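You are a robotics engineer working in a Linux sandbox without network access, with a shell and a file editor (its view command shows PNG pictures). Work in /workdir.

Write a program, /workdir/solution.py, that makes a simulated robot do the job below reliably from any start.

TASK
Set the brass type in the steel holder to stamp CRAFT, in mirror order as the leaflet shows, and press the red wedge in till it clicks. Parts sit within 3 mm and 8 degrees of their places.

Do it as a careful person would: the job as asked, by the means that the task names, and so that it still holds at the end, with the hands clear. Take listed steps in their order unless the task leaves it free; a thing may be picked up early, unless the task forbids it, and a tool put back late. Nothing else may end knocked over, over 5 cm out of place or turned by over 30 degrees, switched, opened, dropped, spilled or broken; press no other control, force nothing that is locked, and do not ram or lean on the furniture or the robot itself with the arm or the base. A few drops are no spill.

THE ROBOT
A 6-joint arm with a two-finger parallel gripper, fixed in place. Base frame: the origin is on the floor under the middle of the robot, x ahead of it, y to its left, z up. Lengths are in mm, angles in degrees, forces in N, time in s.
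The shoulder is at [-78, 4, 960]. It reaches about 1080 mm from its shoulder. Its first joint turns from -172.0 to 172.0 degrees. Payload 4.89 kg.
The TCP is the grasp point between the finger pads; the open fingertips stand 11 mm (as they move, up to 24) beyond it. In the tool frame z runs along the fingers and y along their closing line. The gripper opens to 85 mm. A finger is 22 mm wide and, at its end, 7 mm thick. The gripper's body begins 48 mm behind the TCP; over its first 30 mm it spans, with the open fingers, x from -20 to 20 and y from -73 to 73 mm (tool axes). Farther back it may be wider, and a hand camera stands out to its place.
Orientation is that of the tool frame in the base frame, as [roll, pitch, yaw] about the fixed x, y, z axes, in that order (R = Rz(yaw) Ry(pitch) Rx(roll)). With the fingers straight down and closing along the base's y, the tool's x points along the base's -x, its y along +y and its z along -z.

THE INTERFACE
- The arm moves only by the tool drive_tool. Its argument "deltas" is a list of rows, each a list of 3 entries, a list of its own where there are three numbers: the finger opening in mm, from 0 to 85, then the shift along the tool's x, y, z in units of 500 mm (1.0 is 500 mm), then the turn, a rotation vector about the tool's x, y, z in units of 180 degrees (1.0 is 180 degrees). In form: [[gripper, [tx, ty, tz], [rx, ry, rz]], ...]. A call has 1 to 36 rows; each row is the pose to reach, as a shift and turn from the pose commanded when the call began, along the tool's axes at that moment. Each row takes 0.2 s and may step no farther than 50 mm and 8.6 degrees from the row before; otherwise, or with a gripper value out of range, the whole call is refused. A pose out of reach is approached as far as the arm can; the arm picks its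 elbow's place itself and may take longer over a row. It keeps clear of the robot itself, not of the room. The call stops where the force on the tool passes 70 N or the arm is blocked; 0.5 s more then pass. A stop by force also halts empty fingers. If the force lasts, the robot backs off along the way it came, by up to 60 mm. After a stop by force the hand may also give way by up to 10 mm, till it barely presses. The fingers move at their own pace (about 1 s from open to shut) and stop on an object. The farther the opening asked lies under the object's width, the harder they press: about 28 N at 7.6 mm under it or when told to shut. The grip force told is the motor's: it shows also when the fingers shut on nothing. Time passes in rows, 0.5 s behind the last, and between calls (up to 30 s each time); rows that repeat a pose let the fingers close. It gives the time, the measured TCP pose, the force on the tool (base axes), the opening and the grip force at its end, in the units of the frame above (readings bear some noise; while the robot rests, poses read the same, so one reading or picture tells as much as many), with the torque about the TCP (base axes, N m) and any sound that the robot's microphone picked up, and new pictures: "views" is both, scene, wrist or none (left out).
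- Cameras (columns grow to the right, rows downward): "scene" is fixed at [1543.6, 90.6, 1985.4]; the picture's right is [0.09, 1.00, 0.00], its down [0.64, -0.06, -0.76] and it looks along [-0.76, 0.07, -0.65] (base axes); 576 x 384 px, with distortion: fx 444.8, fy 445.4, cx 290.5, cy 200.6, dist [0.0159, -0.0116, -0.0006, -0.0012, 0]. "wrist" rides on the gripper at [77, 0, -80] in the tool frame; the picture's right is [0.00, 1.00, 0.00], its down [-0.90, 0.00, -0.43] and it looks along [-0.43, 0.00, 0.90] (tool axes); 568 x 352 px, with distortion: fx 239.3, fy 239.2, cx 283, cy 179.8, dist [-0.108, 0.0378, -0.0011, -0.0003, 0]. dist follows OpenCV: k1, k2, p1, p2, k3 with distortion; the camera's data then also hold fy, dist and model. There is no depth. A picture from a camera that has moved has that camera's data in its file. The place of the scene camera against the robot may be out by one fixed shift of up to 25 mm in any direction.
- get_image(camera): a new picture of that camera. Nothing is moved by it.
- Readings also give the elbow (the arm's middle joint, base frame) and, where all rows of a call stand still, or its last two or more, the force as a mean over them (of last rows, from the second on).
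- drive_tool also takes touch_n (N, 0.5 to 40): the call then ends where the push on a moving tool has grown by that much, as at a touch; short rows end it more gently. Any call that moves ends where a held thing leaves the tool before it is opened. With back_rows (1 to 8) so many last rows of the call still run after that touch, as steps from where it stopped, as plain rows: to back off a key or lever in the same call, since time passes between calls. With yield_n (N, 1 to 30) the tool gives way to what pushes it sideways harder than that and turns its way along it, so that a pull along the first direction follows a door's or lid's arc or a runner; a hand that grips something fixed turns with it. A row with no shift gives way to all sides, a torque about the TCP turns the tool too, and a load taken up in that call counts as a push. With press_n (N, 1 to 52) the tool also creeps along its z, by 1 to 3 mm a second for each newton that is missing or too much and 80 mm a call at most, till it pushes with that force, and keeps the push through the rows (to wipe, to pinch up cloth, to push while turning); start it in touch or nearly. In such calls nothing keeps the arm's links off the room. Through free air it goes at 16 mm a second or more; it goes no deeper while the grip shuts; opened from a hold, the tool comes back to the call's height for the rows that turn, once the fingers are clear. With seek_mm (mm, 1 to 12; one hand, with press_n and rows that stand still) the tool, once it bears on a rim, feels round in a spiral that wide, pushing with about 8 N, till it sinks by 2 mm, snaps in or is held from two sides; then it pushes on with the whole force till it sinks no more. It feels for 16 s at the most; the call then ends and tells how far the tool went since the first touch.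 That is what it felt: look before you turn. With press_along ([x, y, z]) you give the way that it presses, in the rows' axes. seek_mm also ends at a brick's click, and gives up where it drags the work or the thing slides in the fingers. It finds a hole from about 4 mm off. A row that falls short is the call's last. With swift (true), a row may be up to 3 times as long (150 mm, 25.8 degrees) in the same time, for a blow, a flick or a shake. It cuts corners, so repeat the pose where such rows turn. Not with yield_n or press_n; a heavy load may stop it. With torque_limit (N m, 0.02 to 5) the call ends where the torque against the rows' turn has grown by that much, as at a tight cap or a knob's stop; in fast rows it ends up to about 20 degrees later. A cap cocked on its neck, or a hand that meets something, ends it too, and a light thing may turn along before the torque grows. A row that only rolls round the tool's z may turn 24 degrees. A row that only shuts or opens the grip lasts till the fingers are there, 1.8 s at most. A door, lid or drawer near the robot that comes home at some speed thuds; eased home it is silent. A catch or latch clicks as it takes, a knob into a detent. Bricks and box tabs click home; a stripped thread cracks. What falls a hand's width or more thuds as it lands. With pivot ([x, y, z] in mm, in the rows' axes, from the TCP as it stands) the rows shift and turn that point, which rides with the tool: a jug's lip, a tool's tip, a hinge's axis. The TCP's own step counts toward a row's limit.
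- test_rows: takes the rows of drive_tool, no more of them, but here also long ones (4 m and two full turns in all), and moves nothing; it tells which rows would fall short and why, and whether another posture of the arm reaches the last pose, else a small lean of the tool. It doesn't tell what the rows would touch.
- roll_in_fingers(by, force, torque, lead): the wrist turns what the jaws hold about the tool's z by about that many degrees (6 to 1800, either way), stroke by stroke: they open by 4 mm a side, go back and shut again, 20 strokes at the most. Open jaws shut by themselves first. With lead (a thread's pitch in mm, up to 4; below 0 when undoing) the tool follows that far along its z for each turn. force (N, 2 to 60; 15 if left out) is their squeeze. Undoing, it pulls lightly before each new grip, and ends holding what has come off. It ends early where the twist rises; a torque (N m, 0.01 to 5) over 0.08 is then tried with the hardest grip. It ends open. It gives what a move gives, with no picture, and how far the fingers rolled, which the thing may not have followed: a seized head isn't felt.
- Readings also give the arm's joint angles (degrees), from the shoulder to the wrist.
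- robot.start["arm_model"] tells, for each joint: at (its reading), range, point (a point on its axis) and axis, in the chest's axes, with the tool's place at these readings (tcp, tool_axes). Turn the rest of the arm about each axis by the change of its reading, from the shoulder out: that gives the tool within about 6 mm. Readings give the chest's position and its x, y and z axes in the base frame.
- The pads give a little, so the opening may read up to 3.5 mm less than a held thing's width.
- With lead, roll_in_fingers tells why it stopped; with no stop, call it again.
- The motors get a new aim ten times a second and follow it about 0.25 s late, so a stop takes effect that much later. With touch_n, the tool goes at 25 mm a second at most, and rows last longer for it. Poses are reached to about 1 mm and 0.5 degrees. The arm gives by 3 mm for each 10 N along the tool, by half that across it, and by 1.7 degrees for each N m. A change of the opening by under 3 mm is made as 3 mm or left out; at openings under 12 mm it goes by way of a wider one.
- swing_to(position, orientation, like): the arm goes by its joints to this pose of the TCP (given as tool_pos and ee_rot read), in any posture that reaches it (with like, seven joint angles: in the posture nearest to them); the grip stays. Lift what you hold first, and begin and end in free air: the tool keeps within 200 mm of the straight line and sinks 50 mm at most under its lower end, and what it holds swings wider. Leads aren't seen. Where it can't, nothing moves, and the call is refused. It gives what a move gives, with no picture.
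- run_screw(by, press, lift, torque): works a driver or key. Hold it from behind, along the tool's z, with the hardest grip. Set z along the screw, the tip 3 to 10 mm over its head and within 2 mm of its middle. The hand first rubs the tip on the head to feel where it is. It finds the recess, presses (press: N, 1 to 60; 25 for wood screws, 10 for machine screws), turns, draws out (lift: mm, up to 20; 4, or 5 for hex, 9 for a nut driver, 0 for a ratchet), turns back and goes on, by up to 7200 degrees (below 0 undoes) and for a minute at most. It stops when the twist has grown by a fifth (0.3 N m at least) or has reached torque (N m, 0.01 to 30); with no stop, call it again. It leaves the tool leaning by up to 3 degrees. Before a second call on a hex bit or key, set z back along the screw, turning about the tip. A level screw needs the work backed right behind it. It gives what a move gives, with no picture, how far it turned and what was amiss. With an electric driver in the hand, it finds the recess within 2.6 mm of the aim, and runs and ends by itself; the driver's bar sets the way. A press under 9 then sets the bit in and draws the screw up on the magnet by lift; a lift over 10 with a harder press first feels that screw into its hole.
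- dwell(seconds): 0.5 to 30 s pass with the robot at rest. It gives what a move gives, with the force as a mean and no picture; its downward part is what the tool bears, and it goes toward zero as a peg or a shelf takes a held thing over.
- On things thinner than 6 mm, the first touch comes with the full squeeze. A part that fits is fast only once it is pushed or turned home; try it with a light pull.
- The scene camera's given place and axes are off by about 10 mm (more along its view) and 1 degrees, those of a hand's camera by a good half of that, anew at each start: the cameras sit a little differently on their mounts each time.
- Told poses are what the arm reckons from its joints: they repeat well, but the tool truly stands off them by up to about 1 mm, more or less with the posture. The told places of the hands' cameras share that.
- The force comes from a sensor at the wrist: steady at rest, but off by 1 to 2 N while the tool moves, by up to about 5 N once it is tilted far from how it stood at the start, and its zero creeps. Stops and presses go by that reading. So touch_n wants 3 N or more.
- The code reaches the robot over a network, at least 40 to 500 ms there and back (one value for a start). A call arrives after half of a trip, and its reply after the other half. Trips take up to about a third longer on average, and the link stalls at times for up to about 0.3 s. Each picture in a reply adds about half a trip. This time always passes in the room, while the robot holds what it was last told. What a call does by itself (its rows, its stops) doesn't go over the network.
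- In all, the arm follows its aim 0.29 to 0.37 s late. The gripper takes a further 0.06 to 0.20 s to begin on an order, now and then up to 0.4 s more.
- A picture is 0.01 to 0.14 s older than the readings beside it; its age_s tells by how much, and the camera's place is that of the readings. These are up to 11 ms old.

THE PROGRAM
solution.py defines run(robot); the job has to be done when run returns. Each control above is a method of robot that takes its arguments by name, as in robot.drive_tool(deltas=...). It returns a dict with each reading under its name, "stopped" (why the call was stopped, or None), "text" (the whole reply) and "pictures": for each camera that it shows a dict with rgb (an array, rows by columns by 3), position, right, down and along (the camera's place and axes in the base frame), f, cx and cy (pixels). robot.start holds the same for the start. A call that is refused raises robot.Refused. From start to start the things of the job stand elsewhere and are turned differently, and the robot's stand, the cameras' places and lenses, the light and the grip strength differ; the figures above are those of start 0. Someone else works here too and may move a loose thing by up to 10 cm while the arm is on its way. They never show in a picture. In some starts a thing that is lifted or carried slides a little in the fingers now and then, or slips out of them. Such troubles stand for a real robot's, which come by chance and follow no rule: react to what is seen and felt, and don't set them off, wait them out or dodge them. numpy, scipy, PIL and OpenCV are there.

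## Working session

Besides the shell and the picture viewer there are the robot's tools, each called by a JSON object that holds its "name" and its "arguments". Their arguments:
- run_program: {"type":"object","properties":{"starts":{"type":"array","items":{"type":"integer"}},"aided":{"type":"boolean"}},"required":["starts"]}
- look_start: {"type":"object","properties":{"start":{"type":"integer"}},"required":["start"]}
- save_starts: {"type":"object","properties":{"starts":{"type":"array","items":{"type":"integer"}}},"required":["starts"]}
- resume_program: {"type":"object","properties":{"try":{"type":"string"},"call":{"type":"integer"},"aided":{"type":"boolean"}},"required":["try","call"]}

Start 0 reads:
t: 0.0
tool_pos: [-59.2, 557.7, 1047.9]
ee_rot: [179.9, 0.0, 180.0]
ft_force: [0.0, 0.0, 0.0]
wrist_torque: [0.0, 0.0, 0.0]
finger_gap: 85.1
finger_force: 0.0
joint angles: [88.5, 9.8, 0.0, 93.3, 103.2, 90.0, 88.5]
elbow: [55.0, 72.1, 1379.0]
chest position: [0.1, -0.2, 959.9]
chest axes: [[1.0, 0.0, 0.0], [0.0, 1.0, 0.0], [0.0, 0.0, 1.0]]
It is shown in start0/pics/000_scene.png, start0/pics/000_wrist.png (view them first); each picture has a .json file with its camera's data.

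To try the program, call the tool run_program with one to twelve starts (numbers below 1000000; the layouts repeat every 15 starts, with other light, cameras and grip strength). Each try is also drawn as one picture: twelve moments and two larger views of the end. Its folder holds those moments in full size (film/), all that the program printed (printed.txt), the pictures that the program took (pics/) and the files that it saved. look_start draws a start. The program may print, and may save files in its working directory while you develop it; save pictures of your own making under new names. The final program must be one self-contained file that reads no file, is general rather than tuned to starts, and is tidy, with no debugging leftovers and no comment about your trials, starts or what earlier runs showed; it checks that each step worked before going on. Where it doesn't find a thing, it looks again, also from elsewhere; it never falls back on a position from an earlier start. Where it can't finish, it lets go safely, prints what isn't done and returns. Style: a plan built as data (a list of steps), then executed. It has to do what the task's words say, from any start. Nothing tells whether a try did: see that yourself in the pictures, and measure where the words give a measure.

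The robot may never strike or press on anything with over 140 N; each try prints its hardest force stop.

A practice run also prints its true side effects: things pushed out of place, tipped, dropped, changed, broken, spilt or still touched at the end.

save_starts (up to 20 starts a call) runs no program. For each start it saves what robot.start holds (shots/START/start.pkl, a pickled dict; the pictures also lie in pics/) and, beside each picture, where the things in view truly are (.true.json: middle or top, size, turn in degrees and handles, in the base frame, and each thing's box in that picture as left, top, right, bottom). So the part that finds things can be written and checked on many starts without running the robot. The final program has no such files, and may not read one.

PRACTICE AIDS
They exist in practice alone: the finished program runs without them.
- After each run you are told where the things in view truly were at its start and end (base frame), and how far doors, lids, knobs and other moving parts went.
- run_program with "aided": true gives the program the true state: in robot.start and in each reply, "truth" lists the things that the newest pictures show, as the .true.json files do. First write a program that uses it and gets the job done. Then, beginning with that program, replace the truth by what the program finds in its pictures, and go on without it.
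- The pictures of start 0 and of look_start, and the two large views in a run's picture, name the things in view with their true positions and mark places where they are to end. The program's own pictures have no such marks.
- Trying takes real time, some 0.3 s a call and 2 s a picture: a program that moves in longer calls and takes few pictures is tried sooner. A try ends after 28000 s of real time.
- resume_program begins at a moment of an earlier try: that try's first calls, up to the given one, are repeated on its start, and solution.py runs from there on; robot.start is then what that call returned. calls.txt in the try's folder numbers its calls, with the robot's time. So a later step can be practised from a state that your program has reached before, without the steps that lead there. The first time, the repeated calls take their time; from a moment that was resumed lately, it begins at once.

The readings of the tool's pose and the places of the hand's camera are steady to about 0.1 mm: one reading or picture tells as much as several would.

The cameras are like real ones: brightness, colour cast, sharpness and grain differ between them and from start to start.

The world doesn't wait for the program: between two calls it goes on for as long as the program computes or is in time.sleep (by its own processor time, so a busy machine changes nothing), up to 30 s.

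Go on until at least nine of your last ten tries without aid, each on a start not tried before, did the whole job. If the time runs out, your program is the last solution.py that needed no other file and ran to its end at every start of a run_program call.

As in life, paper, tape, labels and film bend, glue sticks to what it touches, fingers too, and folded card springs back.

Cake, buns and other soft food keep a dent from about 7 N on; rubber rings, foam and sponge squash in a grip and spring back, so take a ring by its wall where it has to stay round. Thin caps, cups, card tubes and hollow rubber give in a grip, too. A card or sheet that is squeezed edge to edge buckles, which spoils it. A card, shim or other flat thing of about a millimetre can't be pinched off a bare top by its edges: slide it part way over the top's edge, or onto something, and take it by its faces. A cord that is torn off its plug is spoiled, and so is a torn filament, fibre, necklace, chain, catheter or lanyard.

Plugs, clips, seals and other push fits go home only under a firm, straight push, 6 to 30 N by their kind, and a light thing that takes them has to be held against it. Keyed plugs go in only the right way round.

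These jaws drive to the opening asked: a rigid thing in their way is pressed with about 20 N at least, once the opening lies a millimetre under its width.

```bash
cd /workdir; ls -laR . | head -50; cat start0/pics/*.json
```

```text
.:
total 16
drwxr-xr-x  4 agent agent 4096 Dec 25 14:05 .
drwxr-xr-x 22 root  root  4096 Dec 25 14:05 ..
drwxr-xr-x  2 agent agent 4096 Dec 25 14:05 pics
drwxr-xr-x  3 agent agent 4096 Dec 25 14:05 start0

./pics:
total 8
drwxr-xr-x 2 agent agent 4096 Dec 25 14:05 .
drwxr-xr-x 4 agent agent 4096 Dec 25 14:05 ..

./start0:
total 12
drwxr-xr-x 3 agent agent 4096 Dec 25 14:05 .
drwxr-xr-x 4 agent agent 4096 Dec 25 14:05 ..
drwxr-xr-x 2 agent agent 4096 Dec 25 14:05 pics

./start0/pics:
total 584
drwxr-xr-x 2 agent agent   4096 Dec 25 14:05 .
drwxr-xr-x 3 agent agent   4096 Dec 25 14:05 ..
-rw-r--r-- 1 agent agent    274 Jan  1  1970 000_scene.json
-rw-r--r-- 1 agent agent 339966 Jan  1  1970 000_scene.png
-rw-r--r-- 1 agent agent    272 Jan  1  1970 000_wrist.json
-rw-r--r-- 1 agent agent 240066 Jan  1  1970 000_wrist.png
{"position": [1543.6, 90.6, 1985.4], "right": [0.0935, 0.9956, 0.0], "down": [0.6436, -0.0604, -0.763], "along": [-0.7596, 0.0713, -0.6464], "f": 444.8, "cx": 290.5, "cy": 200.6, "fy": 445.4, "dist": [0.0159, -0.0116, -0.0006, -0.0012, 0], "model": "radial", "age_s": 0.026}{"position": [-135.7, 557.2, 1127.9], "right": [0.0006, 1.0, 0.0009], "down": [0.9029, -0.0009, 0.4299], "along": [0.4299, 0.0006, -0.9029], "f": 239.3, "cx": 283.0, "cy": 179.8, "fy": 239.2, "dist": [-0.108, 0.0378, -0.0011, -0.0003, 0], "model": "radial", "age_s": 0.02}
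```

View /workdir/start0/pics/000_scene.png

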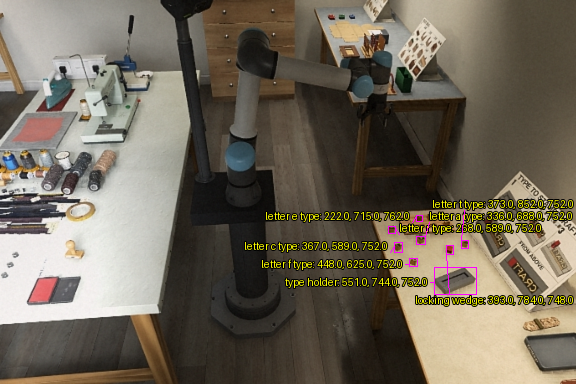

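View /workdir/start0/pics/000_wrist.png

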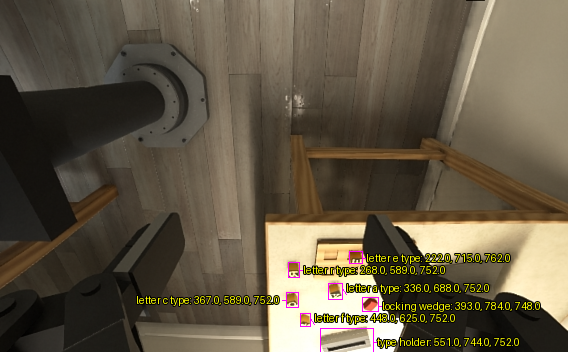

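{"name": "save_starts", "arguments": {"starts": [0,1,2,3,4,5,6,7,8,9,10,11,12,13,14]}}

```text
shots/0: start.pkl, pics/000_scene.true.json, pics/000_wrist.true.json
shots/1: start.pkl, pics/000_scene.true.json, pics/000_wrist.true.json
shots/2: start.pkl, pics/000_scene.true.json, pics/000_wrist.true.json
shots/3: start.pkl, pics/000_scene.true.json, pics/000_wrist.true.json
shots/4: start.pkl, pics/000_scene.true.json, pics/000_wrist.true.json
shots/5: start.pkl, pics/000_scene.true.json, pics/000_wrist.true.json
shots/6: start.pkl, pics/000_scene.true.json, pics/000_wrist.true.json
shots/7: start.pkl, pics/000_scene.true.json, pics/000_wrist.true.json
shots/8: start.pkl, pics/000_scene.true.json, pics/000_wrist.true.json
shots/9: start.pkl, pics/000_scene.true.json, pics/000_wrist.true.json
shots/10: start.pkl, pics/000_scene.true.json, pics/000_wrist.true.json
shots/11: start.pkl, pics/000_scene.true.json, pics/000_wrist.true.json
shots/12: start.pkl, pics/000_scene.true.json, pics/000_wrist.true.json
shots/13: start.pkl, pics/000_scene.true.json, pics/000_wrist.true.json
shots/14: start.pkl, pics/000_scene.true.json, pics/000_wrist.true.json
```

```bash
cd /workdir; ls -R shots | head -40; cat shots/0/pics/*.true.json; python3 -c "
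import pickle
d=pickle.load(open('shots/0/start.pkl','rb'))
for k,v in d.items():
    if k!='pictures': print(k,':',v)
print({k:(v if k!='rgb' else v.shape) for k,v in d['pictures']['wrist'].items()})
"; nproc; free -g; python3 -V; pip list 2>/dev/null
```

```text
shots:
0
1
10
11
12
13
14
2
3
4
5
6
7
8
9

shots/0:
pics
start.pkl

shots/0/pics:
000_scene.json
000_scene.png
000_scene.true.json
000_wrist.json
000_wrist.png
000_wrist.true.json

shots/1:
pics
start.pkl

shots/1/pics:
000_scene.json
000_scene.png
000_scene.true.json
000_wrist.json
000_wrist.png
000_wrist.true.json
{"time_s": 0.0, "things": [{"name": "type holder", "centre": [551.0, 744.0, 752.0], "size": [131.0, 60.0, 24.0], "yaw": -71.0, "tilt": 0, "foot_top_z": [740.0, 764.0], "box": [434, 267, 476, 294]}, {"name": "letter c type", "centre": [367.0, 589.0, 752.0], "size": [18.0, 22.0, 23.0], "yaw": -153.0, "tilt": 0, "foot_top_z": [740.0, 763.0], "box": [394, 242, 402, 252]}, {"name": "letter r type", "centre": [268.0, 589.0, 752.0], "size": [19.0, 22.0, 23.0], "yaw": -178.0, "tilt": 0, "foot_top_z": [740.0, 763.0], "box": [388, 226, 395, 233]}, {"name": "letter a type", "centre": [336.0, 688.0, 752.0], "size": [20.0, 22.0, 23.0], "yaw": 26.0, "tilt": 0, "foot_top_z": [740.0, 763.0], "box": [416, 236, 425, 244]}, {"name": "letter f type", "centre": [448.0, 625.0, 752.0], "size": [13.0, 22.0, 23.0], "yaw": -33.0, "tilt": 0, "foot_top_z": [740.0, 763.0], "box": [409, 258, 417, 266]}, {"name": "letter t type", "centre": [373.0, 852.0, 752.0], "size": [16.0, 22.0, 23.0], "yaw": 147.0, "tilt": 0, "foot_top_z": [740.0, 763.0], "box": [461, 240, 468, 248]}, {"name": "locking wedge", "centre": [393.0, 784.0, 748.0], "size": [16.0, 21.0, 30.0], "yaw": 153.0, "tilt": 90, "foot_top_z": [740.0, 756.0], "box": [446, 245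, 453, 254]}, {"name": "letter e type", "centre": [222.0, 715.0, 762.0], "size": [14.0, 22.0, 23.0], "yaw": 0.0, "tilt": 0, "foot_top_z": [750.0, 773.0], "box": [416, 215, 422, 221]}]}{"time_s": 0.0, "things": [{"name": "type holder", "centre": [551.0, 744.0, 752.0], "size": [131.0, 60.0, 24.0], "yaw": -71.0, "tilt": 0, "foot_top_z": [740.0, 764.0], "box": [320, 328, 373, 355]}, {"name": "letter c type", "centre": [367.0, 589.0, 752.0], "size": [18.0, 22.0, 23.0], "yaw": -153.0, "tilt": 0, "foot_top_z": [740.0, 763.0], "box": [286, 292, 298, 307]}, {"name": "letter r type", "centre": [268.0, 589.0, 752.0], "size": [19.0, 22.0, 23.0], "yaw": -178.0, "tilt": 0, "foot_top_z": [740.0, 763.0], "box": [288, 262, 299, 277]}, {"name": "letter a type", "centre": [336.0, 688.0, 752.0], "size": [20.0, 22.0, 23.0], "yaw": 26.0, "tilt": 0, "foot_top_z": [740.0, 763.0], "box": [328, 283, 342, 299]}, {"name": "letter f type", "centre": [448.0, 625.0, 752.0], "size": [13.0, 22.0, 23.0], "yaw": -33.0, "tilt": 0, "foot_top_z": [740.0, 763.0], "box": [300, 313, 310, 326]}, {"name": "letter t type", "centre": [373.0, 852.0, 752.0], "size": [16.0, 22.0, 23.0], "yaw": 147.0, "tilt": 0, "foot_top_z": [740.0, 763.0]}, {"name": "locking wedge", "centre": [393.0, 784.0, 748.0], "size": [16.0, 21.0, 30.0], "yaw": 153.0, "tilt": 90, "foot_top_z": [740.0, 756.0], "box": [362, 297, 378, 311]}, {"name": "letter e type", "centre": [222.0, 715.0, 762.0], "size": [14.0, 22.0, 23.0], "yaw": 0.0, "tilt": 0, "foot_top_z": [750.0, 773.0], "box": [349, 251, 362, 263]}]}stopped : None
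text : t: 0.0
tool_pos: [-59.2, 557.7, 1047.9]
ee_rot: [179.9, 0.0, 180.0]
ft_force: [0.0, 0.0, 0.0]
wrist_torque: [0.0, 0.0, 0.0]
finger_gap: 85.1
finger_force: 0.0
joint angles: [88.5, 9.8, 0.0, 93.3, 103.2, 90.0, 88.5]
elbow: [55.0, 72.1, 1379.0]
chest position: [0.1, -0.2, 959.9]
chest axes: [[1.0, 0.0, 0.0], [0.0, 1.0, 0.0], [0.0, 0.0, 1.0]]
t : 0.0
tool_pos : [-59.2, 557.7, 1047.9]
ee_rot : [179.9, 0.0, 180.0]
ft_force : [0.0, 0.0, 0.0]
wrist_torque : [0.0, 0.0, 0.0]
finger_gap : 85.1
finger_force : 0.0
joint angles : [88.5, 9.8, 0.0, 93.3, 103.2, 90.0, 88.5]
elbow : [55.0, 72.1, 1379.0]
chest position : [0.1, -0.2, 959.9]
chest axes : [[1.0, 0.0, 0.0], [0.0, 1.0, 0.0], [0.0, 0.0, 1.0]]
arm_model : {'at': [88.48, 9.79, 0.0, 93.33, 103.19, 90.01, 88.51], 'range': [[-170.0, 170.0], [-95.0, 112.0], [0.0, 0.0], [2.0, 164.0], [-66.0, 273.0], [-170.0, 170.0], [-175.0, 175.0]], 'point': [[60.0, 0.0, 0.0], [-78.0, 3.7, 0.0], [-78.0, 3.7, 0.0], [54.9, 72.4, 418.8], [65.0, 454.1, 329.8], [-61.9, 457.4, 329.8], [-59.2, 557.5, 229.9]], 'axis': [[0.0, 0.0, 1.0], [-0.9996, 0.0265, 0.0], [0.0, 0.0, 0.0], [-0.9996, 0.0265, 0.0], [0.9996, -0.0265, 0.0], [-0.0265, -0.9996, -0.0012], [0.0002, 0.0012, -1.0]], 'slides': [False, False, False, False, False, False, False], 'tcp': [-59.2, 557.7, 87.9], 'tool_axes': [[-1.0, 0.0004, -0.0002], [0.0004, 1.0, 0.0012], [0.0002, 0.0012, -1.0]]}
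{'position': array([-135.7,  557.2, 1127.9]), 'right': array([6.e-04, 1.e+00, 9.e-04]), 'down': array([ 9.029e-01, -9.000e-04,  4.299e-01]), 'along': array([ 4.299e-01,  6.000e-04, -9.029e-01]), 'f': 239.3, 'cx': 283.0, 'cy': 179.8, 'fy': 239.2, 'dist': array([-0.108 ,  0.0378, -0.0011, -0.0003,  0.    ]), 'model': 'radial', 'age_s': 0.02, 'rgb': (352, 568, 3)}
2
               total        used        free      shared  buff/cache   available
Mem:               3           0           3           0           0           3
Swap:              0           0           0
Python 3.13.15
```

```bash
cd /workdir; python3 -c "
import pickle,json
from PIL import Image
import numpy as np
for s in range(15):
    d=pickle.load(open(f'shots/{s}/start.pkl','rb'))
    print('---',s,d['tool_pos'],d['ee_rot'],d['joint angles'],d['chest position'],d['pictures']['scene']['position'], d['pictures']['scene']['rgb'].shape,d['pictures']['wrist']['rgb'].shape,d['pictures']['wrist']['f'])
    seen={}
    for c in ('scene','wrist'):
        for t in json.load(open(f'shots/{s}/pics/000_{c}.true.json'))['things']:
            seen[t['name']]=t
    for t in seen.values(): print('   ',t['name'],t['centre'],t['size'],t['yaw'],t['tilt'],t['foot_top_z'])
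for c in ('scene','wrist'):
    ims=[Image.fromarray(pickle.load(open(f'shots/{s}/start.pkl','rb'))['pictures'][c]['rgb']) for s in range(15)]
    W,H=600,400
    M=Image.new('RGB',(W*3,H*5))
    for i,im in enumerate(ims): M.paste(im,((i%3)*W,(i//3)*H))
    M.save(f'pics/all_{c}.png')
"; python3 -c "import cv2,scipy,numpy,PIL;print(cv2.__version__,scipy.__version__,numpy.__version__,PIL.__version__)"; fc-list | head
```

```text
--- 0 [-59.2, 557.7, 1047.9] [179.9, 0.0, 180.0] [88.5, 9.8, 0.0, 93.3, 103.2, 90.0, 88.5] [0.1, -0.2, 959.9] [1543.6   90.6 1985.4] (384, 576, 3) (352, 568, 3) 239.3
    type holder [551.0, 744.0, 752.0] [131.0, 60.0, 24.0] -71.0 0 [740.0, 764.0]
    letter c type [367.0, 589.0, 752.0] [18.0, 22.0, 23.0] -153.0 0 [740.0, 763.0]
    letter r type [268.0, 589.0, 752.0] [19.0, 22.0, 23.0] -178.0 0 [740.0, 763.0]
    letter a type [336.0, 688.0, 752.0] [20.0, 22.0, 23.0] 26.0 0 [740.0, 763.0]
    letter f type [448.0, 625.0, 752.0] [13.0, 22.0, 23.0] -33.0 0 [740.0, 763.0]
    letter t type [373.0, 852.0, 752.0] [16.0, 22.0, 23.0] 147.0 0 [740.0, 763.0]
    locking wedge [393.0, 784.0, 748.0] [16.0, 21.0, 30.0] 153.0 90 [740.0, 756.0]
    letter e type [222.0, 715.0, 762.0] [14.0, 22.0, 23.0] 0.0 0 [750.0, 773.0]
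--- 1 [286.5, 569.3, 986.0] [180.0, 0.1, -180.0] [55.7, 17.9, 0.0, 92.5, 110.4, 90.1, 55.7] [0.1, 0.0, 960.0] [1021.    83.8 1882.6] (384, 576, 3) (352, 568, 3) 239.3
    type holder [268.0, 764.0, 752.0] [131.0, 60.0, 24.0] 5.0 0 [740.0, 764.0]
    letter c type [152.0, 883.0, 752.0] [18.0, 22.0, 23.0] 84.0 0 [740.0, 763.0]
    letter r type [218.0, 903.0, 752.0] [19.0, 22.0, 23.0] -148.0 0 [740.0, 763.0]
    letter a type [197.0, 618.0, 752.0] [20.0, 22.0, 23.0] 144.0 0 [740.0, 763.0]
    letter f type [69.0, 568.0, 752.0] [13.0, 22.0, 23.0] -31.0 0 [740.0, 763.0]
    letter t type [242.0, 667.0, 752.0] [16.0, 22.0, 23.0] 176.0 0 [740.0, 763.0]
    locking wedge [366.0, 656.0, 748.0] [16.0, 21.0, 30.0] -142.0 90 [740.0, 756.0]
    letter e type [72.0, 715.0, 762.0] [14.0, 22.0, 23.0] 0.0 0 [750.0, 773.0]
    type board [95.0, 740.0, 747.0] [104.0, 208.0, 14.0] 0.0 0 [740.0, 754.0]
    letter j type [118.0, 815.0, 762.0] [12.0, 22.0, 23.0] 0.0 0 [750.0, 773.0]
--- 2 [560.3, -25.7, 1077.0] [179.9, 0.1, -180.0] [-18.5, -0.5, 0.0, 100.2, 99.7, 89.9, -18.6] [-0.0, 0.0, 959.7] [  168.3 -1127.2  1771. ] (384, 576, 3) (352, 568, 3) 239.3
    type holder [792.0, -264.0, 752.0] [131.0, 60.0, 24.0] -178.0 0 [740.0, 764.0]
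    letter c type [832.0, -66.0, 752.0] [18.0, 22.0, 23.0] 157.0 0 [740.0, 763.0]
    letter r type [909.0, -259.0, 752.0] [19.0, 22.0, 23.0] 72.0 0 [740.0, 763.0]
    letter a type [905.0, -392.0, 752.0] [20.0, 22.0, 23.0] -123.0 0 [740.0, 763.0]
    letter f type [977.0, -85.0, 752.0] [13.0, 22.0, 23.0] 14.0 0 [740.0, 763.0]
    letter t type [666.0, -236.0, 752.0] [16.0, 22.0, 23.0] 142.0 0 [740.0, 763.0]
    locking wedge [875.0, -341.0, 748.0] [16.0, 21.0, 30.0] 11.0 90 [740.0, 756.0]
    letter e type [815.0, -122.0, 762.0] [14.0, 22.0, 23.0] -90.0 0 [750.0, 773.0]
    type board [840.0, -145.0, 747.0] [104.0, 208.0, 14.0] -90.0 0 [740.0, 754.0]
    letter g type [865.0, -122.0, 762.0] [22.0, 22.0, 23.0] 90.0 0 [750.0, 773.0]
--- 3 [-50.9, 628.0, 1041.7] [180.0, 0.0, -180.0] [87.9, 19.1, 0.0, 82.3, 101.5, 90.0, 87.9] [0.0, 0.2, 960.0] [1340.5  155.7 1528.2] (384, 576, 3) (352, 568, 3) 239.3
    type holder [348.0, 737.0, 752.0] [131.0, 60.0, 24.0] 128.0 0 [740.0, 764.0]
    letter c type [186.0, 566.0, 752.0] [18.0, 22.0, 23.0] -47.0 0 [740.0, 763.0]
    letter r type [233.0, 597.0, 752.0] [19.0, 22.0, 23.0] 7.0 0 [740.0, 763.0]
    letter a type [482.0, 758.0, 752.0] [20.0, 22.0, 23.0] 64.0 0 [740.0, 763.0]
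    letter f type [414.0, 609.0, 752.0] [13.0, 22.0, 23.0] 60.0 0 [740.0, 763.0]
    letter t type [499.0, 673.0, 752.0] [16.0, 22.0, 23.0] 131.0 0 [740.0, 763.0]
    locking wedge [312.0, 610.0, 748.0] [16.0, 21.0, 30.0] 54.0 90 [740.0, 756.0]
    letter e type [172.0, 715.0, 762.0] [14.0, 22.0, 23.0] 0.0 0 [750.0, 773.0]
    letter g type [172.0, 765.0, 762.0] [22.0, 22.0, 23.0] -180.0 0 [750.0, 773.0]
    type board [195.0, 740.0, 747.0] [104.0, 208.0, 14.0] 0.0 0 [740.0, 754.0]
    letter j type [218.0, 815.0, 762.0] [12.0, 22.0, 23.0] 0.0 0 [750.0, 773.0]
--- 4 [231.1, 559.7, 1019.3] [180.0, 0.0, -180.0] [59.8, 12.8, 0.0, 94.0, 106.8, 90.0, 59.8] [-0.1, -0.1, 960.1] [-690.9  199.9 1573.3] (384, 576, 3) (352, 568, 3) 239.3
    type holder [367.0, 844.0, 752.0] [131.0, 60.0, 24.0] 102.0 0 [740.0, 764.0]
    letter c type [468.0, 811.0, 752.0] [18.0, 22.0, 23.0] -126.0 0 [740.0, 763.0]
    letter r type [188.0, 635.0, 752.0] [19.0, 22.0, 23.0] -126.0 0 [740.0, 763.0]
    letter a type [332.0, 741.0, 752.0] [20.0, 22.0, 23.0] 28.0 0 [740.0, 763.0]
    letter f type [371.0, 636.0, 752.0] [13.0, 22.0, 23.0] -153.0 0 [740.0, 763.0]
    letter t type [275.0, 804.0, 752.0] [16.0, 22.0, 23.0] 97.0 0 [740.0, 763.0]
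    locking wedge [400.0, 706.0, 748.0] [16.0, 21.0, 30.0] -90.0 90 [740.0, 756.0]
    letter e type [172.0, 765.0, 762.0] [14.0, 22.0, 23.0] 0.0 0 [750.0, 773.0]
    type board [195.0, 790.0, 747.0] [104.0, 208.0, 14.0] 0.0 0 [740.0, 754.0]
    letter g type [172.0, 815.0, 762.0] [22.0, 22.0, 23.0] -180.0 0 [750.0, 773.0]
    letter j type [218.0, 865.0, 762.0] [12.0, 22.0, 23.0] 0.0 0 [750.0, 773.0]
--- 5 [311.0, -461.0, 1025.4] [180.0, 0.0, -180.0] [-76.2, 4.4, 0.0, 102.8, 107.3, 90.0, -76.2] [0.1, 0.1, 960.0] [ -64.4 -957.3 1866.8] (384, 576, 3) (352, 568, 3) 239.3
    type holder [862.0, -250.0, 752.0] [131.0, 60.0, 24.0] 86.0 0 [740.0, 764.0]
    letter c type [932.0, -361.0, 752.0] [18.0, 22.0, 23.0] 118.0 0 [740.0, 763.0]
    letter r type [781.0, -358.0, 752.0] [19.0, 22.0, 23.0] -22.0 0 [740.0, 763.0]
    letter a type [662.0, -225.0, 752.0] [20.0, 22.0, 23.0] 11.0 0 [740.0, 763.0]
    letter f type [941.0, -21.0, 752.0] [13.0, 22.0, 23.0] 148.0 0 [740.0, 763.0]
    letter t type [740.0, -300.0, 752.0] [16.0, 22.0, 23.0] -127.0 0 [740.0, 763.0]
    locking wedge [746.0, -233.0, 748.0] [16.0, 21.0, 30.0] -89.0 90 [740.0, 756.0]
--- 6 [25.5, 534.7, 1086.5] [179.9, 0.0, -179.9] [79.2, 4.1, 0.0, 94.0, 98.2, 90.0, 79.1] [-0.1, 0.1, 960.1] [1164.4  120.1 1786.3] (384, 576, 3) (352, 568, 3) 239.3
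    type holder [385.0, 774.0, 752.0] [131.0, 60.0, 24.0] -169.0 0 [740.0, 764.0]
    letter c type [269.0, 710.0, 752.0] [18.0, 22.0, 23.0] -73.0 0 [740.0, 763.0]
    letter r type [357.0, 666.0, 752.0] [19.0, 22.0, 23.0] -132.0 0 [740.0, 763.0]
    letter a type [139.0, 868.0, 752.0] [20.0, 22.0, 23.0] -10.0 0 [740.0, 763.0]
    letter f type [405.0, 691.0, 752.0] [13.0, 22.0, 23.0] 94.0 0 [740.0, 763.0]
    letter t type [304.0, 615.0, 752.0] [16.0, 22.0, 23.0] -165.0 0 [740.0, 763.0]
    locking wedge [541.0, 694.0, 748.0] [16.0, 21.0, 30.0] 63.0 90 [740.0, 756.0]
    letter e type [172.0, 715.0, 762.0] [14.0, 22.0, 23.0] 0.0 0 [750.0, 773.0]
    letter g type [172.0, 765.0, 762.0] [22.0, 22.0, 23.0] -180.0 0 [750.0, 773.0]
    type board [195.0, 740.0, 747.0] [104.0, 208.0, 14.0] 0.0 0 [740.0, 754.0]
--- 7 [433.5, -163.2, 1064.7] [-179.9, 0.0, 179.9] [-42.8, -13.8, 0.0, 113.5, 99.7, 90.0, -42.7] [0.0, 0.1, 960.2] [  325.5 -1289.9  1583. ] (384, 576, 3) (352, 568, 3) 239.3
    type holder [896.0, -369.0, 752.0] [131.0, 60.0, 24.0] 66.0 0 [740.0, 764.0]
    letter c type [709.0, -250.0, 752.0] [18.0, 22.0, 23.0] -143.0 0 [740.0, 763.0]
    letter r type [818.0, -15.0, 752.0] [19.0, 22.0, 23.0] -151.0 0 [740.0, 763.0]
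    letter a type [964.0, -122.0, 752.0] [20.0, 22.0, 23.0] 102.0 0 [740.0, 763.0]
    letter f type [714.0, -202.0, 752.0] [13.0, 22.0, 23.0] 154.0 0 [740.0, 763.0]
    letter t type [879.0, -204.0, 752.0] [16.0, 22.0, 23.0] 166.0 0 [740.0, 763.0]
    locking wedge [817.0, -193.0, 748.0] [16.0, 21.0, 30.0] -8.0 90 [740.0, 756.0]
--- 8 [539.5, 244.6, 1030.2] [-179.9, 0.1, -180.0] [12.7, 6.1, 0.0, 100.3, 106.5, 90.1, 12.6] [-0.1, -0.0, 960.2] [-552.2 -609.1 1723.4] (384, 576, 3) (352, 568, 3) 239.3
    type holder [876.0, -365.0, 752.0] [131.0, 60.0, 24.0] -121.0 0 [740.0, 764.0]
    letter c type [918.0, -244.0, 752.0] [18.0, 22.0, 23.0] -34.0 0 [740.0, 763.0]
    letter r type [673.0, -84.0, 752.0] [19.0, 22.0, 23.0] 92.0 0 [740.0, 763.0]
    letter a type [692.0, -142.0, 752.0] [20.0, 22.0, 23.0] -93.0 0 [740.0, 763.0]
    letter f type [777.0, -333.0, 752.0] [13.0, 22.0, 23.0] -74.0 0 [740.0, 763.0]
    letter t type [667.0, -265.0, 752.0] [16.0, 22.0, 23.0] -117.0 0 [740.0, 763.0]
    locking wedge [834.0, -235.0, 748.0] [16.0, 21.0, 30.0] -63.0 90 [740.0, 756.0]
--- 9 [556.7, 65.4, 1010.3] [180.0, 0.0, -180.0] [-8.0, 1.8, 0.0, 107.9, 109.7, 90.0, -8.0] [0.1, 0.1, 960.1] [ -245.  -1330.5  1897.8] (384, 576, 3) (352, 568, 3) 239.3
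    type holder [875.0, -337.0, 752.0] [131.0, 60.0, 24.0] -91.0 0 [740.0, 764.0]
    letter c type [851.0, -233.0, 752.0] [18.0, 22.0, 23.0] -92.0 0 [740.0, 763.0]
    letter r type [703.0, -81.0, 752.0] [19.0, 22.0, 23.0] -72.0 0 [740.0, 763.0]
    letter a type [791.0, -411.0, 752.0] [20.0, 22.0, 23.0] -177.0 0 [740.0, 763.0]
    letter f type [684.0, -269.0, 752.0] [13.0, 22.0, 23.0] 28.0 0 [740.0, 763.0]
    letter t type [787.0, -272.0, 752.0] [16.0, 22.0, 23.0] 39.0 0 [740.0, 763.0]
    locking wedge [703.0, -187.0, 748.0] [16.0, 21.0, 30.0] -2.0 90 [740.0, 756.0]
    letter e type [815.0, -72.0, 762.0] [14.0, 22.0, 23.0] -90.0 0 [750.0, 773.0]
    type board [840.0, -95.0, 747.0] [104.0, 208.0, 14.0] -90.0 0 [740.0, 754.0]
    letter g type [865.0, -72.0, 762.0] [22.0, 22.0, 23.0] 90.0 0 [750.0, 773.0]
--- 10 [276.5, 582.7, 1090.7] [180.0, 0.0, -180.0] [57.2, 15.9, 0.0, 79.4, 95.3, 90.0, 57.2] [0.1, -0.1, 959.9] [1406.6  271.4 1614.3] (384, 576, 3) (352, 568, 3) 239.3
    type holder [410.0, 785.0, 752.0] [131.0, 60.0, 24.0] -89.0 0 [740.0, 764.0]
    letter c type [213.0, 587.0, 752.0] [18.0, 22.0, 23.0] 75.0 0 [740.0, 763.0]
    letter r type [524.0, 655.0, 752.0] [19.0, 22.0, 23.0] 29.0 0 [740.0, 763.0]
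    letter a type [383.0, 616.0, 752.0] [20.0, 22.0, 23.0] -56.0 0 [740.0, 763.0]
    letter f type [229.0, 904.0, 752.0] [13.0, 22.0, 23.0] 81.0 0 [740.0, 763.0]
    letter t type [331.0, 772.0, 752.0] [16.0, 22.0, 23.0] 21.0 0 [740.0, 763.0]
    locking wedge [306.0, 574.0, 748.0] [16.0, 21.0, 30.0] 32.0 90 [740.0, 756.0]
    letter e type [222.0, 715.0, 762.0] [14.0, 22.0, 23.0] 0.0 0 [750.0, 773.0]
    type board [245.0, 740.0, 747.0] [104.0, 208.0, 14.0] 0.0 0 [740.0, 754.0]
    letter g type [222.0, 765.0, 762.0] [22.0, 22.0, 23.0] -180.0 0 [750.0, 773.0]
    letter j type [268.0, 815.0, 762.0] [12.0, 22.0, 23.0] 0.0 0 [750.0, 773.0]
--- 11 [-162.8, 583.5, 995.4] [-179.9, 0.0, 180.0] [98.5, 19.0, 0.0, 89.5, 108.5, 89.9, 98.5] [0.0, -0.1, 960.2] [1391.2 -604.8 1727.6] (384, 576, 3) (352, 568, 3) 239.3
    type holder [419.0, 825.0, 752.0] [131.0, 60.0, 24.0] -11.0 0 [740.0, 764.0]
    letter c type [432.0, 897.0, 752.0] [18.0, 22.0, 23.0] 120.0 0 [740.0, 763.0]
    letter r type [422.0, 635.0, 752.0] [19.0, 22.0, 23.0] -176.0 0 [740.0, 763.0]
    letter a type [218.0, 912.0, 752.0] [20.0, 22.0, 23.0] 71.0 0 [740.0, 763.0]
    letter f type [367.0, 737.0, 752.0] [13.0, 22.0, 23.0] -129.0 0 [740.0, 763.0]
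    letter t type [355.0, 667.0, 752.0] [16.0, 22.0, 23.0] -93.0 0 [740.0, 763.0]
    locking wedge [460.0, 715.0, 748.0] [16.0, 21.0, 30.0] -139.0 90 [740.0, 756.0]
--- 12 [282.1, -456.7, 1008.3] [180.0, 0.0, -180.0] [-79.4, 2.9, 0.0, 107.1, 110.0, 90.0, -79.4] [-0.0, 0.0, 960.0] [ 182.9  787.1 2077.4] (384, 576, 3) (352, 568, 3) 239.3
    type holder [835.0, -408.0, 752.0] [131.0, 60.0, 24.0] 2.0 0 [740.0, 764.0]
    letter c type [700.0, -366.0, 752.0] [18.0, 22.0, 23.0] 75.0 0 [740.0, 763.0]
    letter r type [795.0, -297.0, 752.0] [19.0, 22.0, 23.0] 69.0 0 [740.0, 763.0]
    letter a type [695.0, -112.0, 752.0] [20.0, 22.0, 23.0] -157.0 0 [740.0, 763.0]
    letter f type [802.0, -251.0, 752.0] [13.0, 22.0, 23.0] -20.0 0 [740.0, 763.0]
    letter t type [846.0, -342.0, 752.0] [16.0, 22.0, 23.0] -57.0 0 [740.0, 763.0]
    locking wedge [952.0, -343.0, 748.0] [16.0, 21.0, 30.0] 129.0 90 [740.0, 756.0]
--- 13 [159.7, 531.5, 1056.2] [-180.0, 0.0, 180.0] [65.0, 5.6, 0.0, 96.9, 102.5, 90.0, 65.0] [0.1, -0.1, 960.1] [1200.9   85.2 1751.4] (384, 576, 3) (352, 568, 3) 239.3
    type holder [422.0, 622.0, 752.0] [131.0, 60.0, 24.0] 94.0 0 [740.0, 764.0]
    letter c type [316.0, 571.0, 752.0] [18.0, 22.0, 23.0] -117.0 0 [740.0, 763.0]
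    letter r type [358.0, 701.0, 752.0] [19.0, 22.0, 23.0] 92.0 0 [740.0, 763.0]
    letter a type [250.0, 802.0, 752.0] [20.0, 22.0, 23.0] 85.0 0 [740.0, 763.0]
    letter f type [356.0, 755.0, 752.0] [13.0, 22.0, 23.0] 52.0 0 [740.0, 763.0]
    letter t type [298.0, 827.0, 752.0] [16.0, 22.0, 23.0] -163.0 0 [740.0, 763.0]
    locking wedge [119.0, 827.0, 748.0] [16.0, 21.0, 30.0] 158.0 90 [740.0, 756.0]
    letter e type [122.0, 665.0, 762.0] [14.0, 22.0, 23.0] 0.0 0 [750.0, 773.0]
    type board [145.0, 690.0, 747.0] [104.0, 208.0, 14.0] 0.0 0 [740.0, 754.0]
    letter g type [122.0, 715.0, 762.0] [22.0, 22.0, 23.0] -180.0 0 [750.0, 773.0]
    letter j type [168.0, 765.0, 762.0] [12.0, 22.0, 23.0] 0.0 0 [750.0, 773.0]
--- 14 [575.3, 235.2, 1091.6] [179.9, -0.1, -180.0] [10.8, 8.3, 0.0, 88.6, 96.8, 89.9, 10.8] [-0.1, 0.1, 960.1] [1161.4   10.  1862.1] (384, 576, 3) (352, 568, 3) 239.3
    type holder [270.0, 797.0, 752.0] [131.0, 60.0, 24.0] -83.0 0 [740.0, 764.0]
    letter c type [279.0, 927.0, 752.0] [18.0, 22.0, 23.0] -146.0 0 [740.0, 763.0]
    letter r type [375.0, 770.0, 752.0] [19.0, 22.0, 23.0] -58.0 0 [740.0, 763.0]
    letter a type [163.0, 648.0, 752.0] [20.0, 22.0, 23.0] 39.0 0 [740.0, 763.0]
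    letter f type [295.0, 657.0, 752.0] [13.0, 22.0, 23.0] 111.0 0 [740.0, 763.0]
    letter t type [251.0, 631.0, 752.0] [16.0, 22.0, 23.0] 111.0 0 [740.0, 763.0]
    locking wedge [379.0, 835.0, 748.0] [16.0, 21.0, 30.0] -42.0 90 [740.0, 756.0]
4.12.0 1.16.1 2.3.5 12.3.0bash: fc-list: command not found
```

View /workdir/pics/all_scene.png

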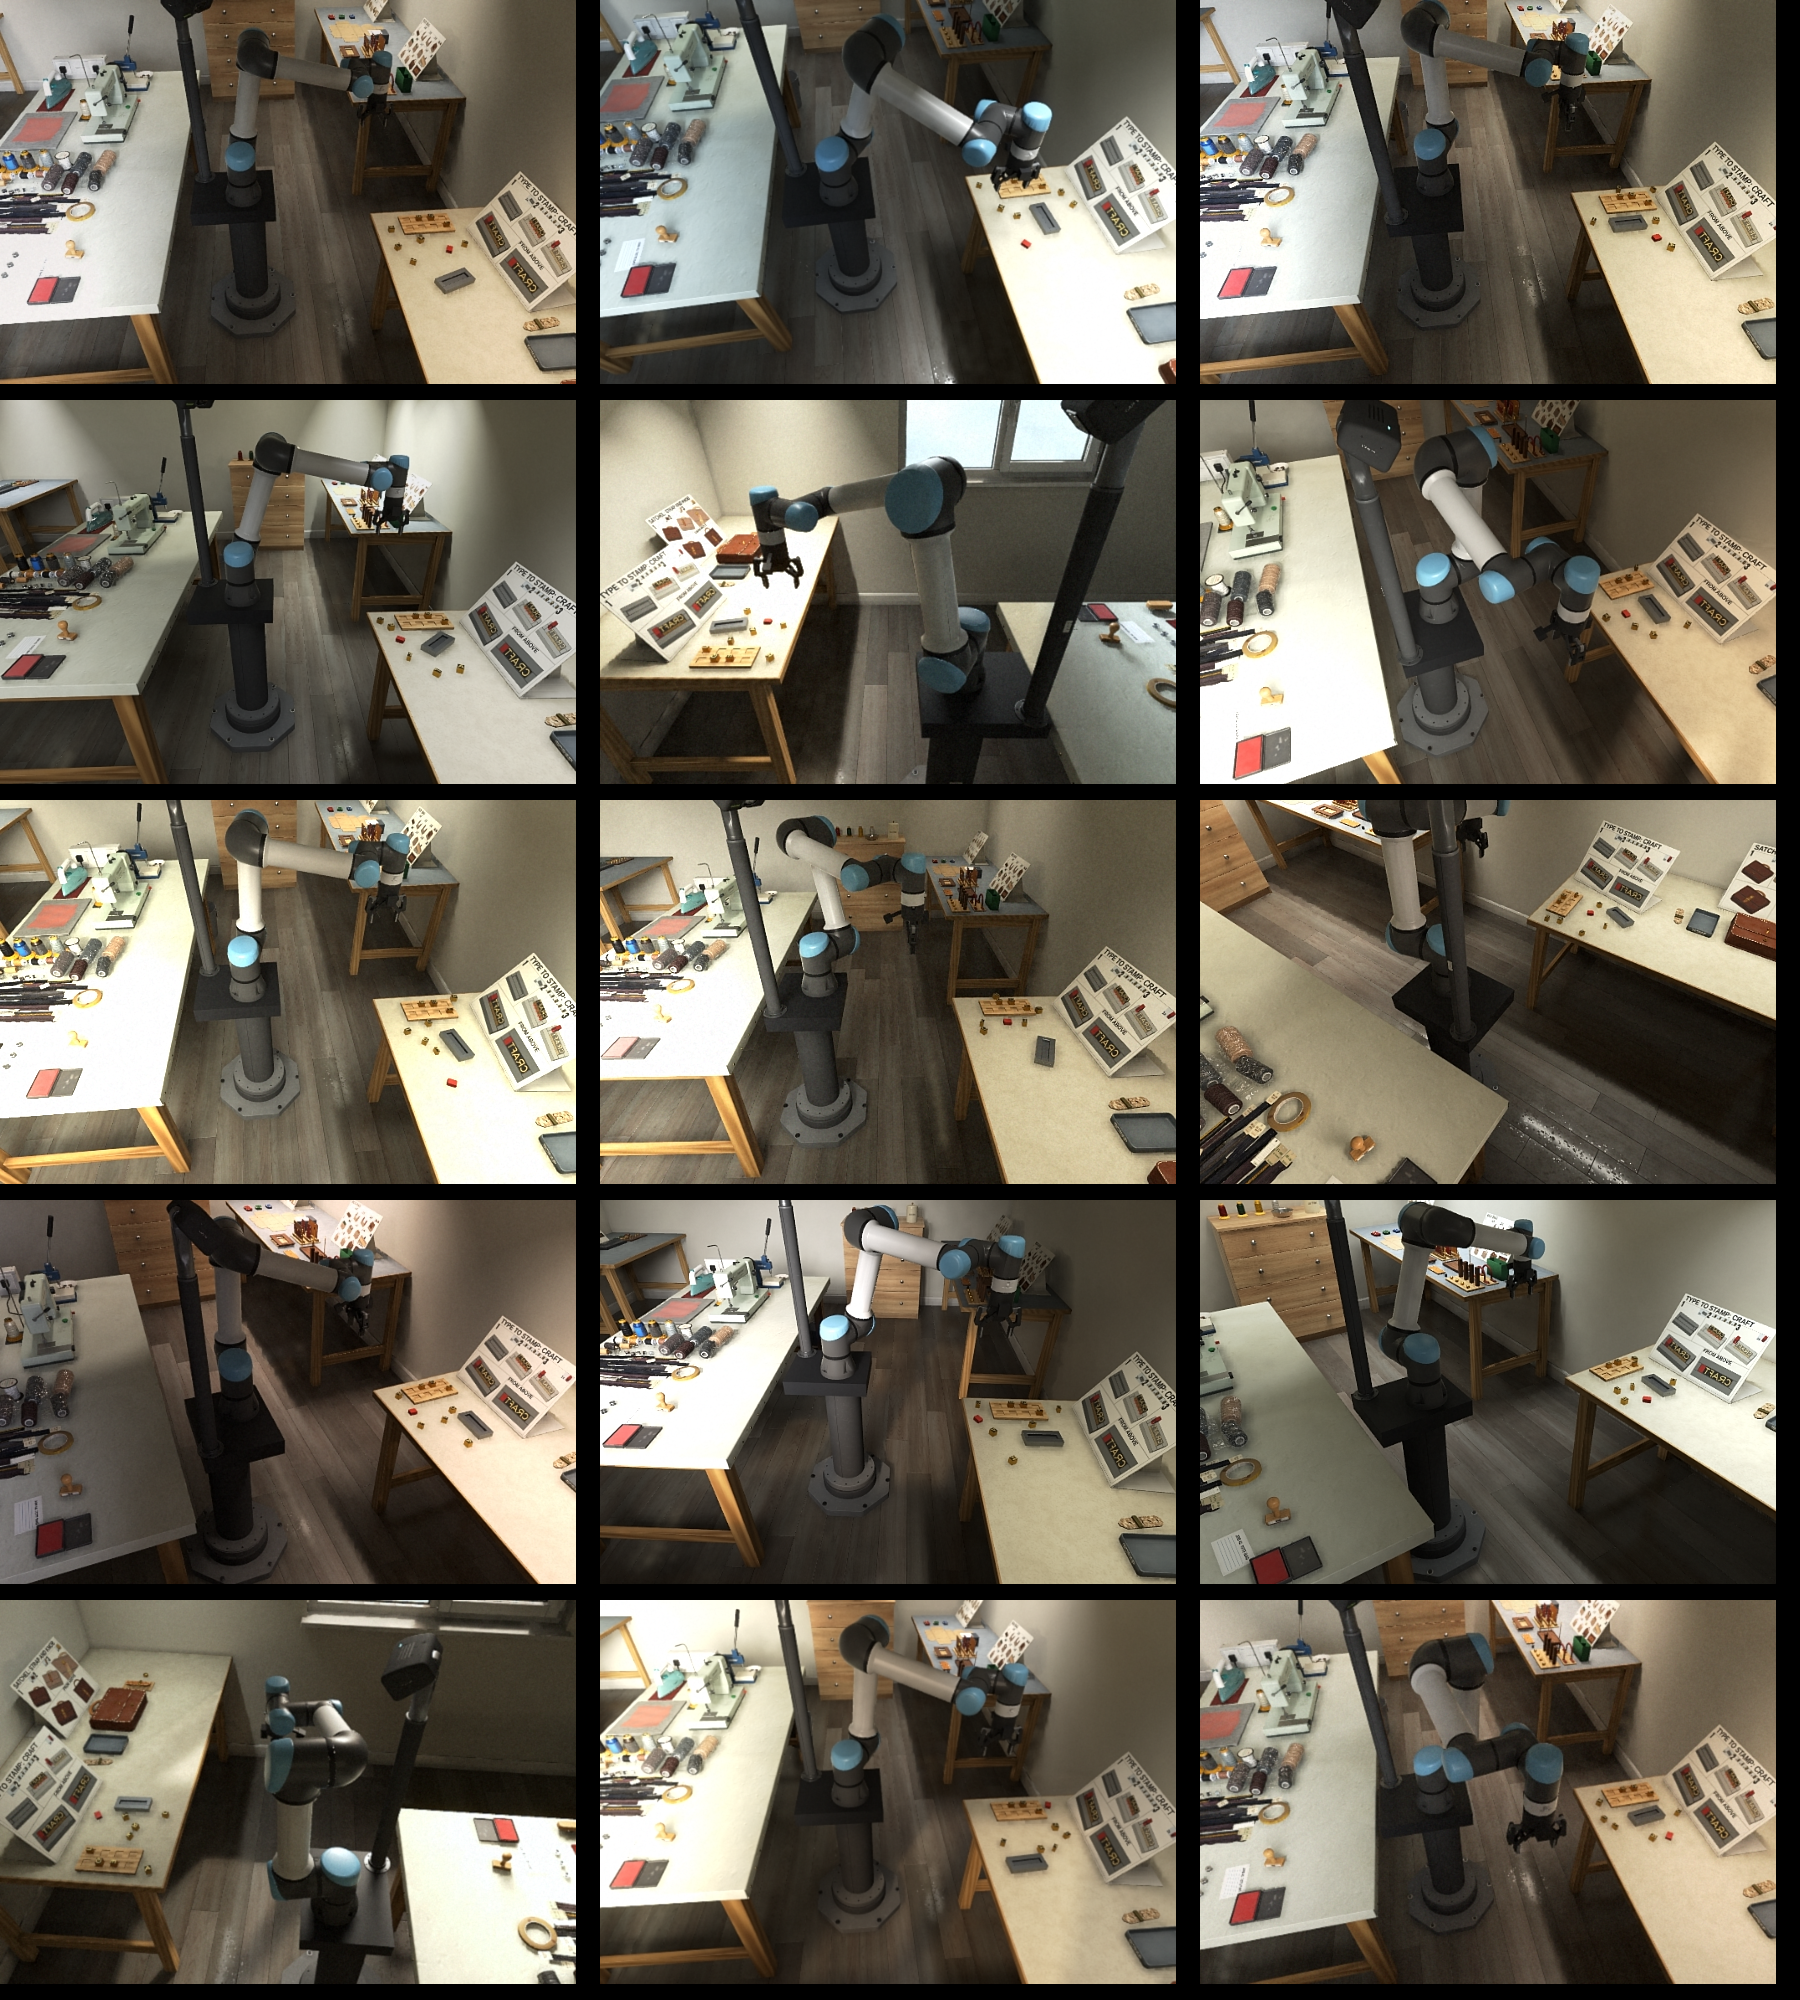

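```bash
mkdir -p /workdir/dev && cd /workdir && cat > dev/mini.py <<'EOF'
import numpy as np, pickle, cv2
from scipy.spatial.transform import Rotation as Rot
def rot_of(r): return Rot.from_euler('xyz', r['ee_rot'], degrees=True).as_matrix()
def Rz(a): return Rot.from_euler('z', a, degrees=True).as_matrix()
def Ry(a): return Rot.from_euler('y', a, degrees=True).as_matrix()
def Rx(a): return Rot.from_euler('x', a, degrees=True).as_matrix()
def down(yaw, lean=0): return Rz(yaw) @ np.diag([1.,-1,-1]) @ Ry(lean)
CAM=np.array([77.,0,-80]); ALONG=np.array([-0.43,0,0.903])
class Arm:
    def __init__(s, robot):
        s.r=robot; s.last=robot.start; s.p=np.array(s.last['tool_pos'],float); s.R=rot_of(s.last); s.g=85.; s.n=0; s.log=[]
    def go(s,p=None,R=None,g=None,step=45,views=None,hold=0,**kw):
        p=s.p if p is None else np.array(p,float); R=s.R if R is None else R; g=s.g if g is None else g
        d=s.R.T@(p-s.p); w=Rot.from_matrix(s.R.T@R).as_rotvec(degrees=True)
        n=int(max(1,np.ceil(np.linalg.norm(d)/step),np.ceil(np.linalg.norm(w)/8)))
        rows=[[float(g),list(d*k/n/500),list(w*k/n/180)] for k in list(range(1,n+1))+[n]*hold]
        if views: kw['views']=views
        o=s.r.drive_tool(deltas=rows,**kw); s.last=o; s.g=g
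        if o['stopped']: s.p=np.array(o['tool_pos'],float); s.R=rot_of(o)
        else: s.p=p; s.R=R
        print('go',np.round(p,1),'->',o['text'].replace('\n',' | ')[:700])
        return o
    def snap(s,name):
        o=s.r.get_image(camera='wrist')
        s.log.append((name,o))
        pickle.dump(s.log,open('log.pkl','wb'))
        return o
    def view(s,target,yaw,lean,dist,name):
        R=down(yaw,lean); p=np.array(target)-R@(CAM+ALONG*dist)
        s.go(p,R,hold=2); return s.snap(name)
EOF
cat dev/mini.py > solution.py; cat >> solution.py <<'EOF'
def run(robot):
    a=Arm(robot)
    T={t['name']:t for t in robot.start['truth']}
    print(robot.start['truth'])
    a.go([380,700,1050],down(180),hold=2); o=a.snap('over'); print(o.keys(), o['text'])
    a.view([600,1000,880],270,-20,300,'leaf')
    a.view([500,1000,880],270,-20,220,'leaf2')
    a.view([700,1000,880],270,-20,220,'leaf3')
    h=T['type holder']; c=np.array(h['centre'])+[0,0,12]
    a.go([500,700,950],down(270))
    a.view(c,h['yaw']-90,0,160,'holder_a')
    a.view(c,h['yaw']-90,25,150,'holder_b')
    a.view(c,h['yaw'],0,160,'holder_c')
    a.view(c,h['yaw'],-15,150,'holder_d')
    a.go(a.p+[0,0,60],down(200))
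    for n in ['locking wedge','letter c type','letter r type','letter a type','letter f type','letter t type']:
        t=T[n]; c=np.array(t['centre'])+[0,0,11]
        a.view(c,200,25,130,n)
    t=T['locking wedge']; c=np.array(t['centre'])
    a.go(c+[0,0,30],down(t['yaw']),hold=2); a.snap('w1')
    a.go(c+[0,0,30],down(t['yaw']+90),hold=2); a.snap('w2')
    a.go(c+[0,0,30],down(t['yaw']+180),hold=2); a.snap('w3')
EOF
```

```text
(no output)
```

{"name": "run_program", "arguments": {"starts": [0], "aided": true}}

```text
start 0: the program ran to its end; ended at 48 s after 36 calls; force stops 0; side effects: none; picture: runs/002_start0/film.png
truly, at the start (base frame, mm): type holder middle [551.0, 744.0, 752.0], turned -71.0 degrees; letter c type middle [367.0, 589.0, 752.0], turned -153.0 degrees; letter r type middle [268.0, 589.0, 752.0], turned -178.0 degrees; letter a type middle [336.0, 688.0, 752.0], turned 26.0 degrees; letter f type middle [448.0, 625.0, 752.0], turned -33.0 degrees; letter t type middle [373.0, 852.0, 752.0], turned 147.0 degrees; locking wedge middle [393.0, 784.0, 748.0], turned 153.0 degrees; letter e type middle [222.0, 715.0, 762.0], turned 0.0 degrees
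truly, at the end (base frame, mm): type holder middle [551.0, 744.0, 752.0], turned -71.0 degrees; letter c type middle [367.0, 589.0, 752.0], turned -153.0 degrees; letter r type middle [268.0, 589.0, 752.0], turned -178.0 degrees; letter a type middle [336.0, 688.0, 752.0], turned 26.0 degrees; letter f type middle [448.0, 625.0, 752.0], turned -33.0 degrees; letter t type middle [373.0, 852.0, 752.0], turned 147.0 degrees; locking wedge middle [393.0, 784.0, 748.0], turned 153.0 degrees; letter g type middle [222.0, 765.0, 762.0], turned -180.0 degrees; type board middle [245.0, 740.0, 747.0], turned 0.0 degrees; letter e type middle [222.0, 715.0, 762.0], turned 0.0 degrees; letter j type middle [268.0, 815.0, 762.0], turned 0.0 degrees; leaflet middle [476.0, 1014.0, 873.0], turned 7.0 degrees
[[1.0, 0.0, 0.0], [0.0, 1.0, 0.0], [0.0, 0.0, 1.0]]
go [480.8 636.9 788. ] -> t: 35.3 | tool_pos: [267.9, 573.1, 888.2] | ee_rot: [-172.8, -31.2, 158.0] | ft_force: [0.6, 0.1, 0.6] | mean force: [0.78, -0.62, 0.49] | wrist_torque: [-0.01, 0.03, 0.01] | finger_gap: 85.1 | finger_force: 0.1 | joint angles: [46.9, 28.9, 0.0, 92.7, 102.0, 64.2, 62.4] | elbow: [195.1, 155.2, 1332.0] | joints allow a turn about the tool's z of: [110.0, -230.0] | chest position: [0.1, -0.2, 959.9] | chest axes: [[1.0, 0.0, 0.0], [0.0, 1.0, 0.0], [0.0, 0.0, 1.0]]
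go [405.8 863.9 788. ] -> t: 37.8 | tool_pos: [349.6, 796.2, 862.2] | ee_rot: [-172.7, -31.2, 157.9] | ft_force: [0.5, 0.0, 0.7] | mean force: [0.63, 0.36, 1.18] | wrist_torque: [0.01, 0.0, 0.01] | finger_gap: 85.1 | finger_force: 0.0 | joint angles: [53.1, 65.4, 0.0, 30.6, 79.3, 62.3, 69.0] | elbow: [285.9, 313.1, 1137.0] | joints allow a turn about the tool's z of: [100.0, -240.0] | chest position: [0.1, -0.2, 959.9] | chest axes: [[1.0, 0.0, 0.0], [0.0, 1.0, 0.0], [0.0, 0.0, 1.0]]
go [393. 784. 778.] -> t: 40.5 | tool_pos: [289.2, 741.6, 864.2] | ee_rot: [-171.1, -0.2, 114.5] | ft_force: [0.3, 0.2, -0.1] | mean force: [0.59, -0.09, -0.28] | wrist_torque: [-0.04, 0.04, 0.0] | finger_gap: 85.1 | finger_force: 0.1 | joint angles: [61.1, 48.6, 0.0, 60.0, 101.6, 84.5, 126.3] | elbow: [208.0, 282.9, 1241.1] | joints allow a turn about the tool's z of: [40.0, -300.0] | chest position: [0.1, -0.2, 959.9] | chest axes: [[1.0, 0.0, 0.0], [0.0, 1.0, 0.0], [0.0, 0.0, 1.0]]
go [393. 784. 778.] -> t: 44.2 | tool_pos: [289.2, 741.7, 864.2] | ee_rot: [-179.9, -8.9, -155.6] | ft_force: [0.5, 0.3, 0.3] | mean force: [0.39, 0.31, 0.24] | wrist_torque: [-0.06, 0.05, 0.01] | finger_gap: 85.1 | finger_force: 0.1 | joint angles: [61.2, 48.7, 0.0, 59.8, 101.4, 84.7, 36.5] | elbow: [208.0, 282.8, 1240.0] | joints allow a turn about the tool's z of: [130.0, -210.0] | chest position: [0.1, -0.2, 959.9] | chest axes: [[1.0, 0.0, 0.0], [0.0, 1.0, 0.0], [0.0, 0.0, 1.0]]
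go [393. 784. 778.] -> t: 47.9 | tool_pos: [289.1, 741.8, 864.3] | ee_rot: [170.9, 0.0, -65.6] | ft_force: [0.3, 0.0, 0.2] | mean force: [0.33, 0.13, 0.29] | wrist_torque: [-0.02, 0.04, 0.01] | finger_gap: 85.1 | finger_force: 0.0 | joint angles: [61.2, 48.8, 0.0, 59.6, 101.1, 84.6, -53.6] | elbow: [207.9, 284.0, 1239.9] | joints allow a turn about the tool's z of: [220.0, -120.0] | chest position: [0.1, -0.2, 959.9] | chest axes: [[1.0, 0.0, 0.0], [0.0, 1.0, 0.0], [0.0, 0.0, 1.0]]
```

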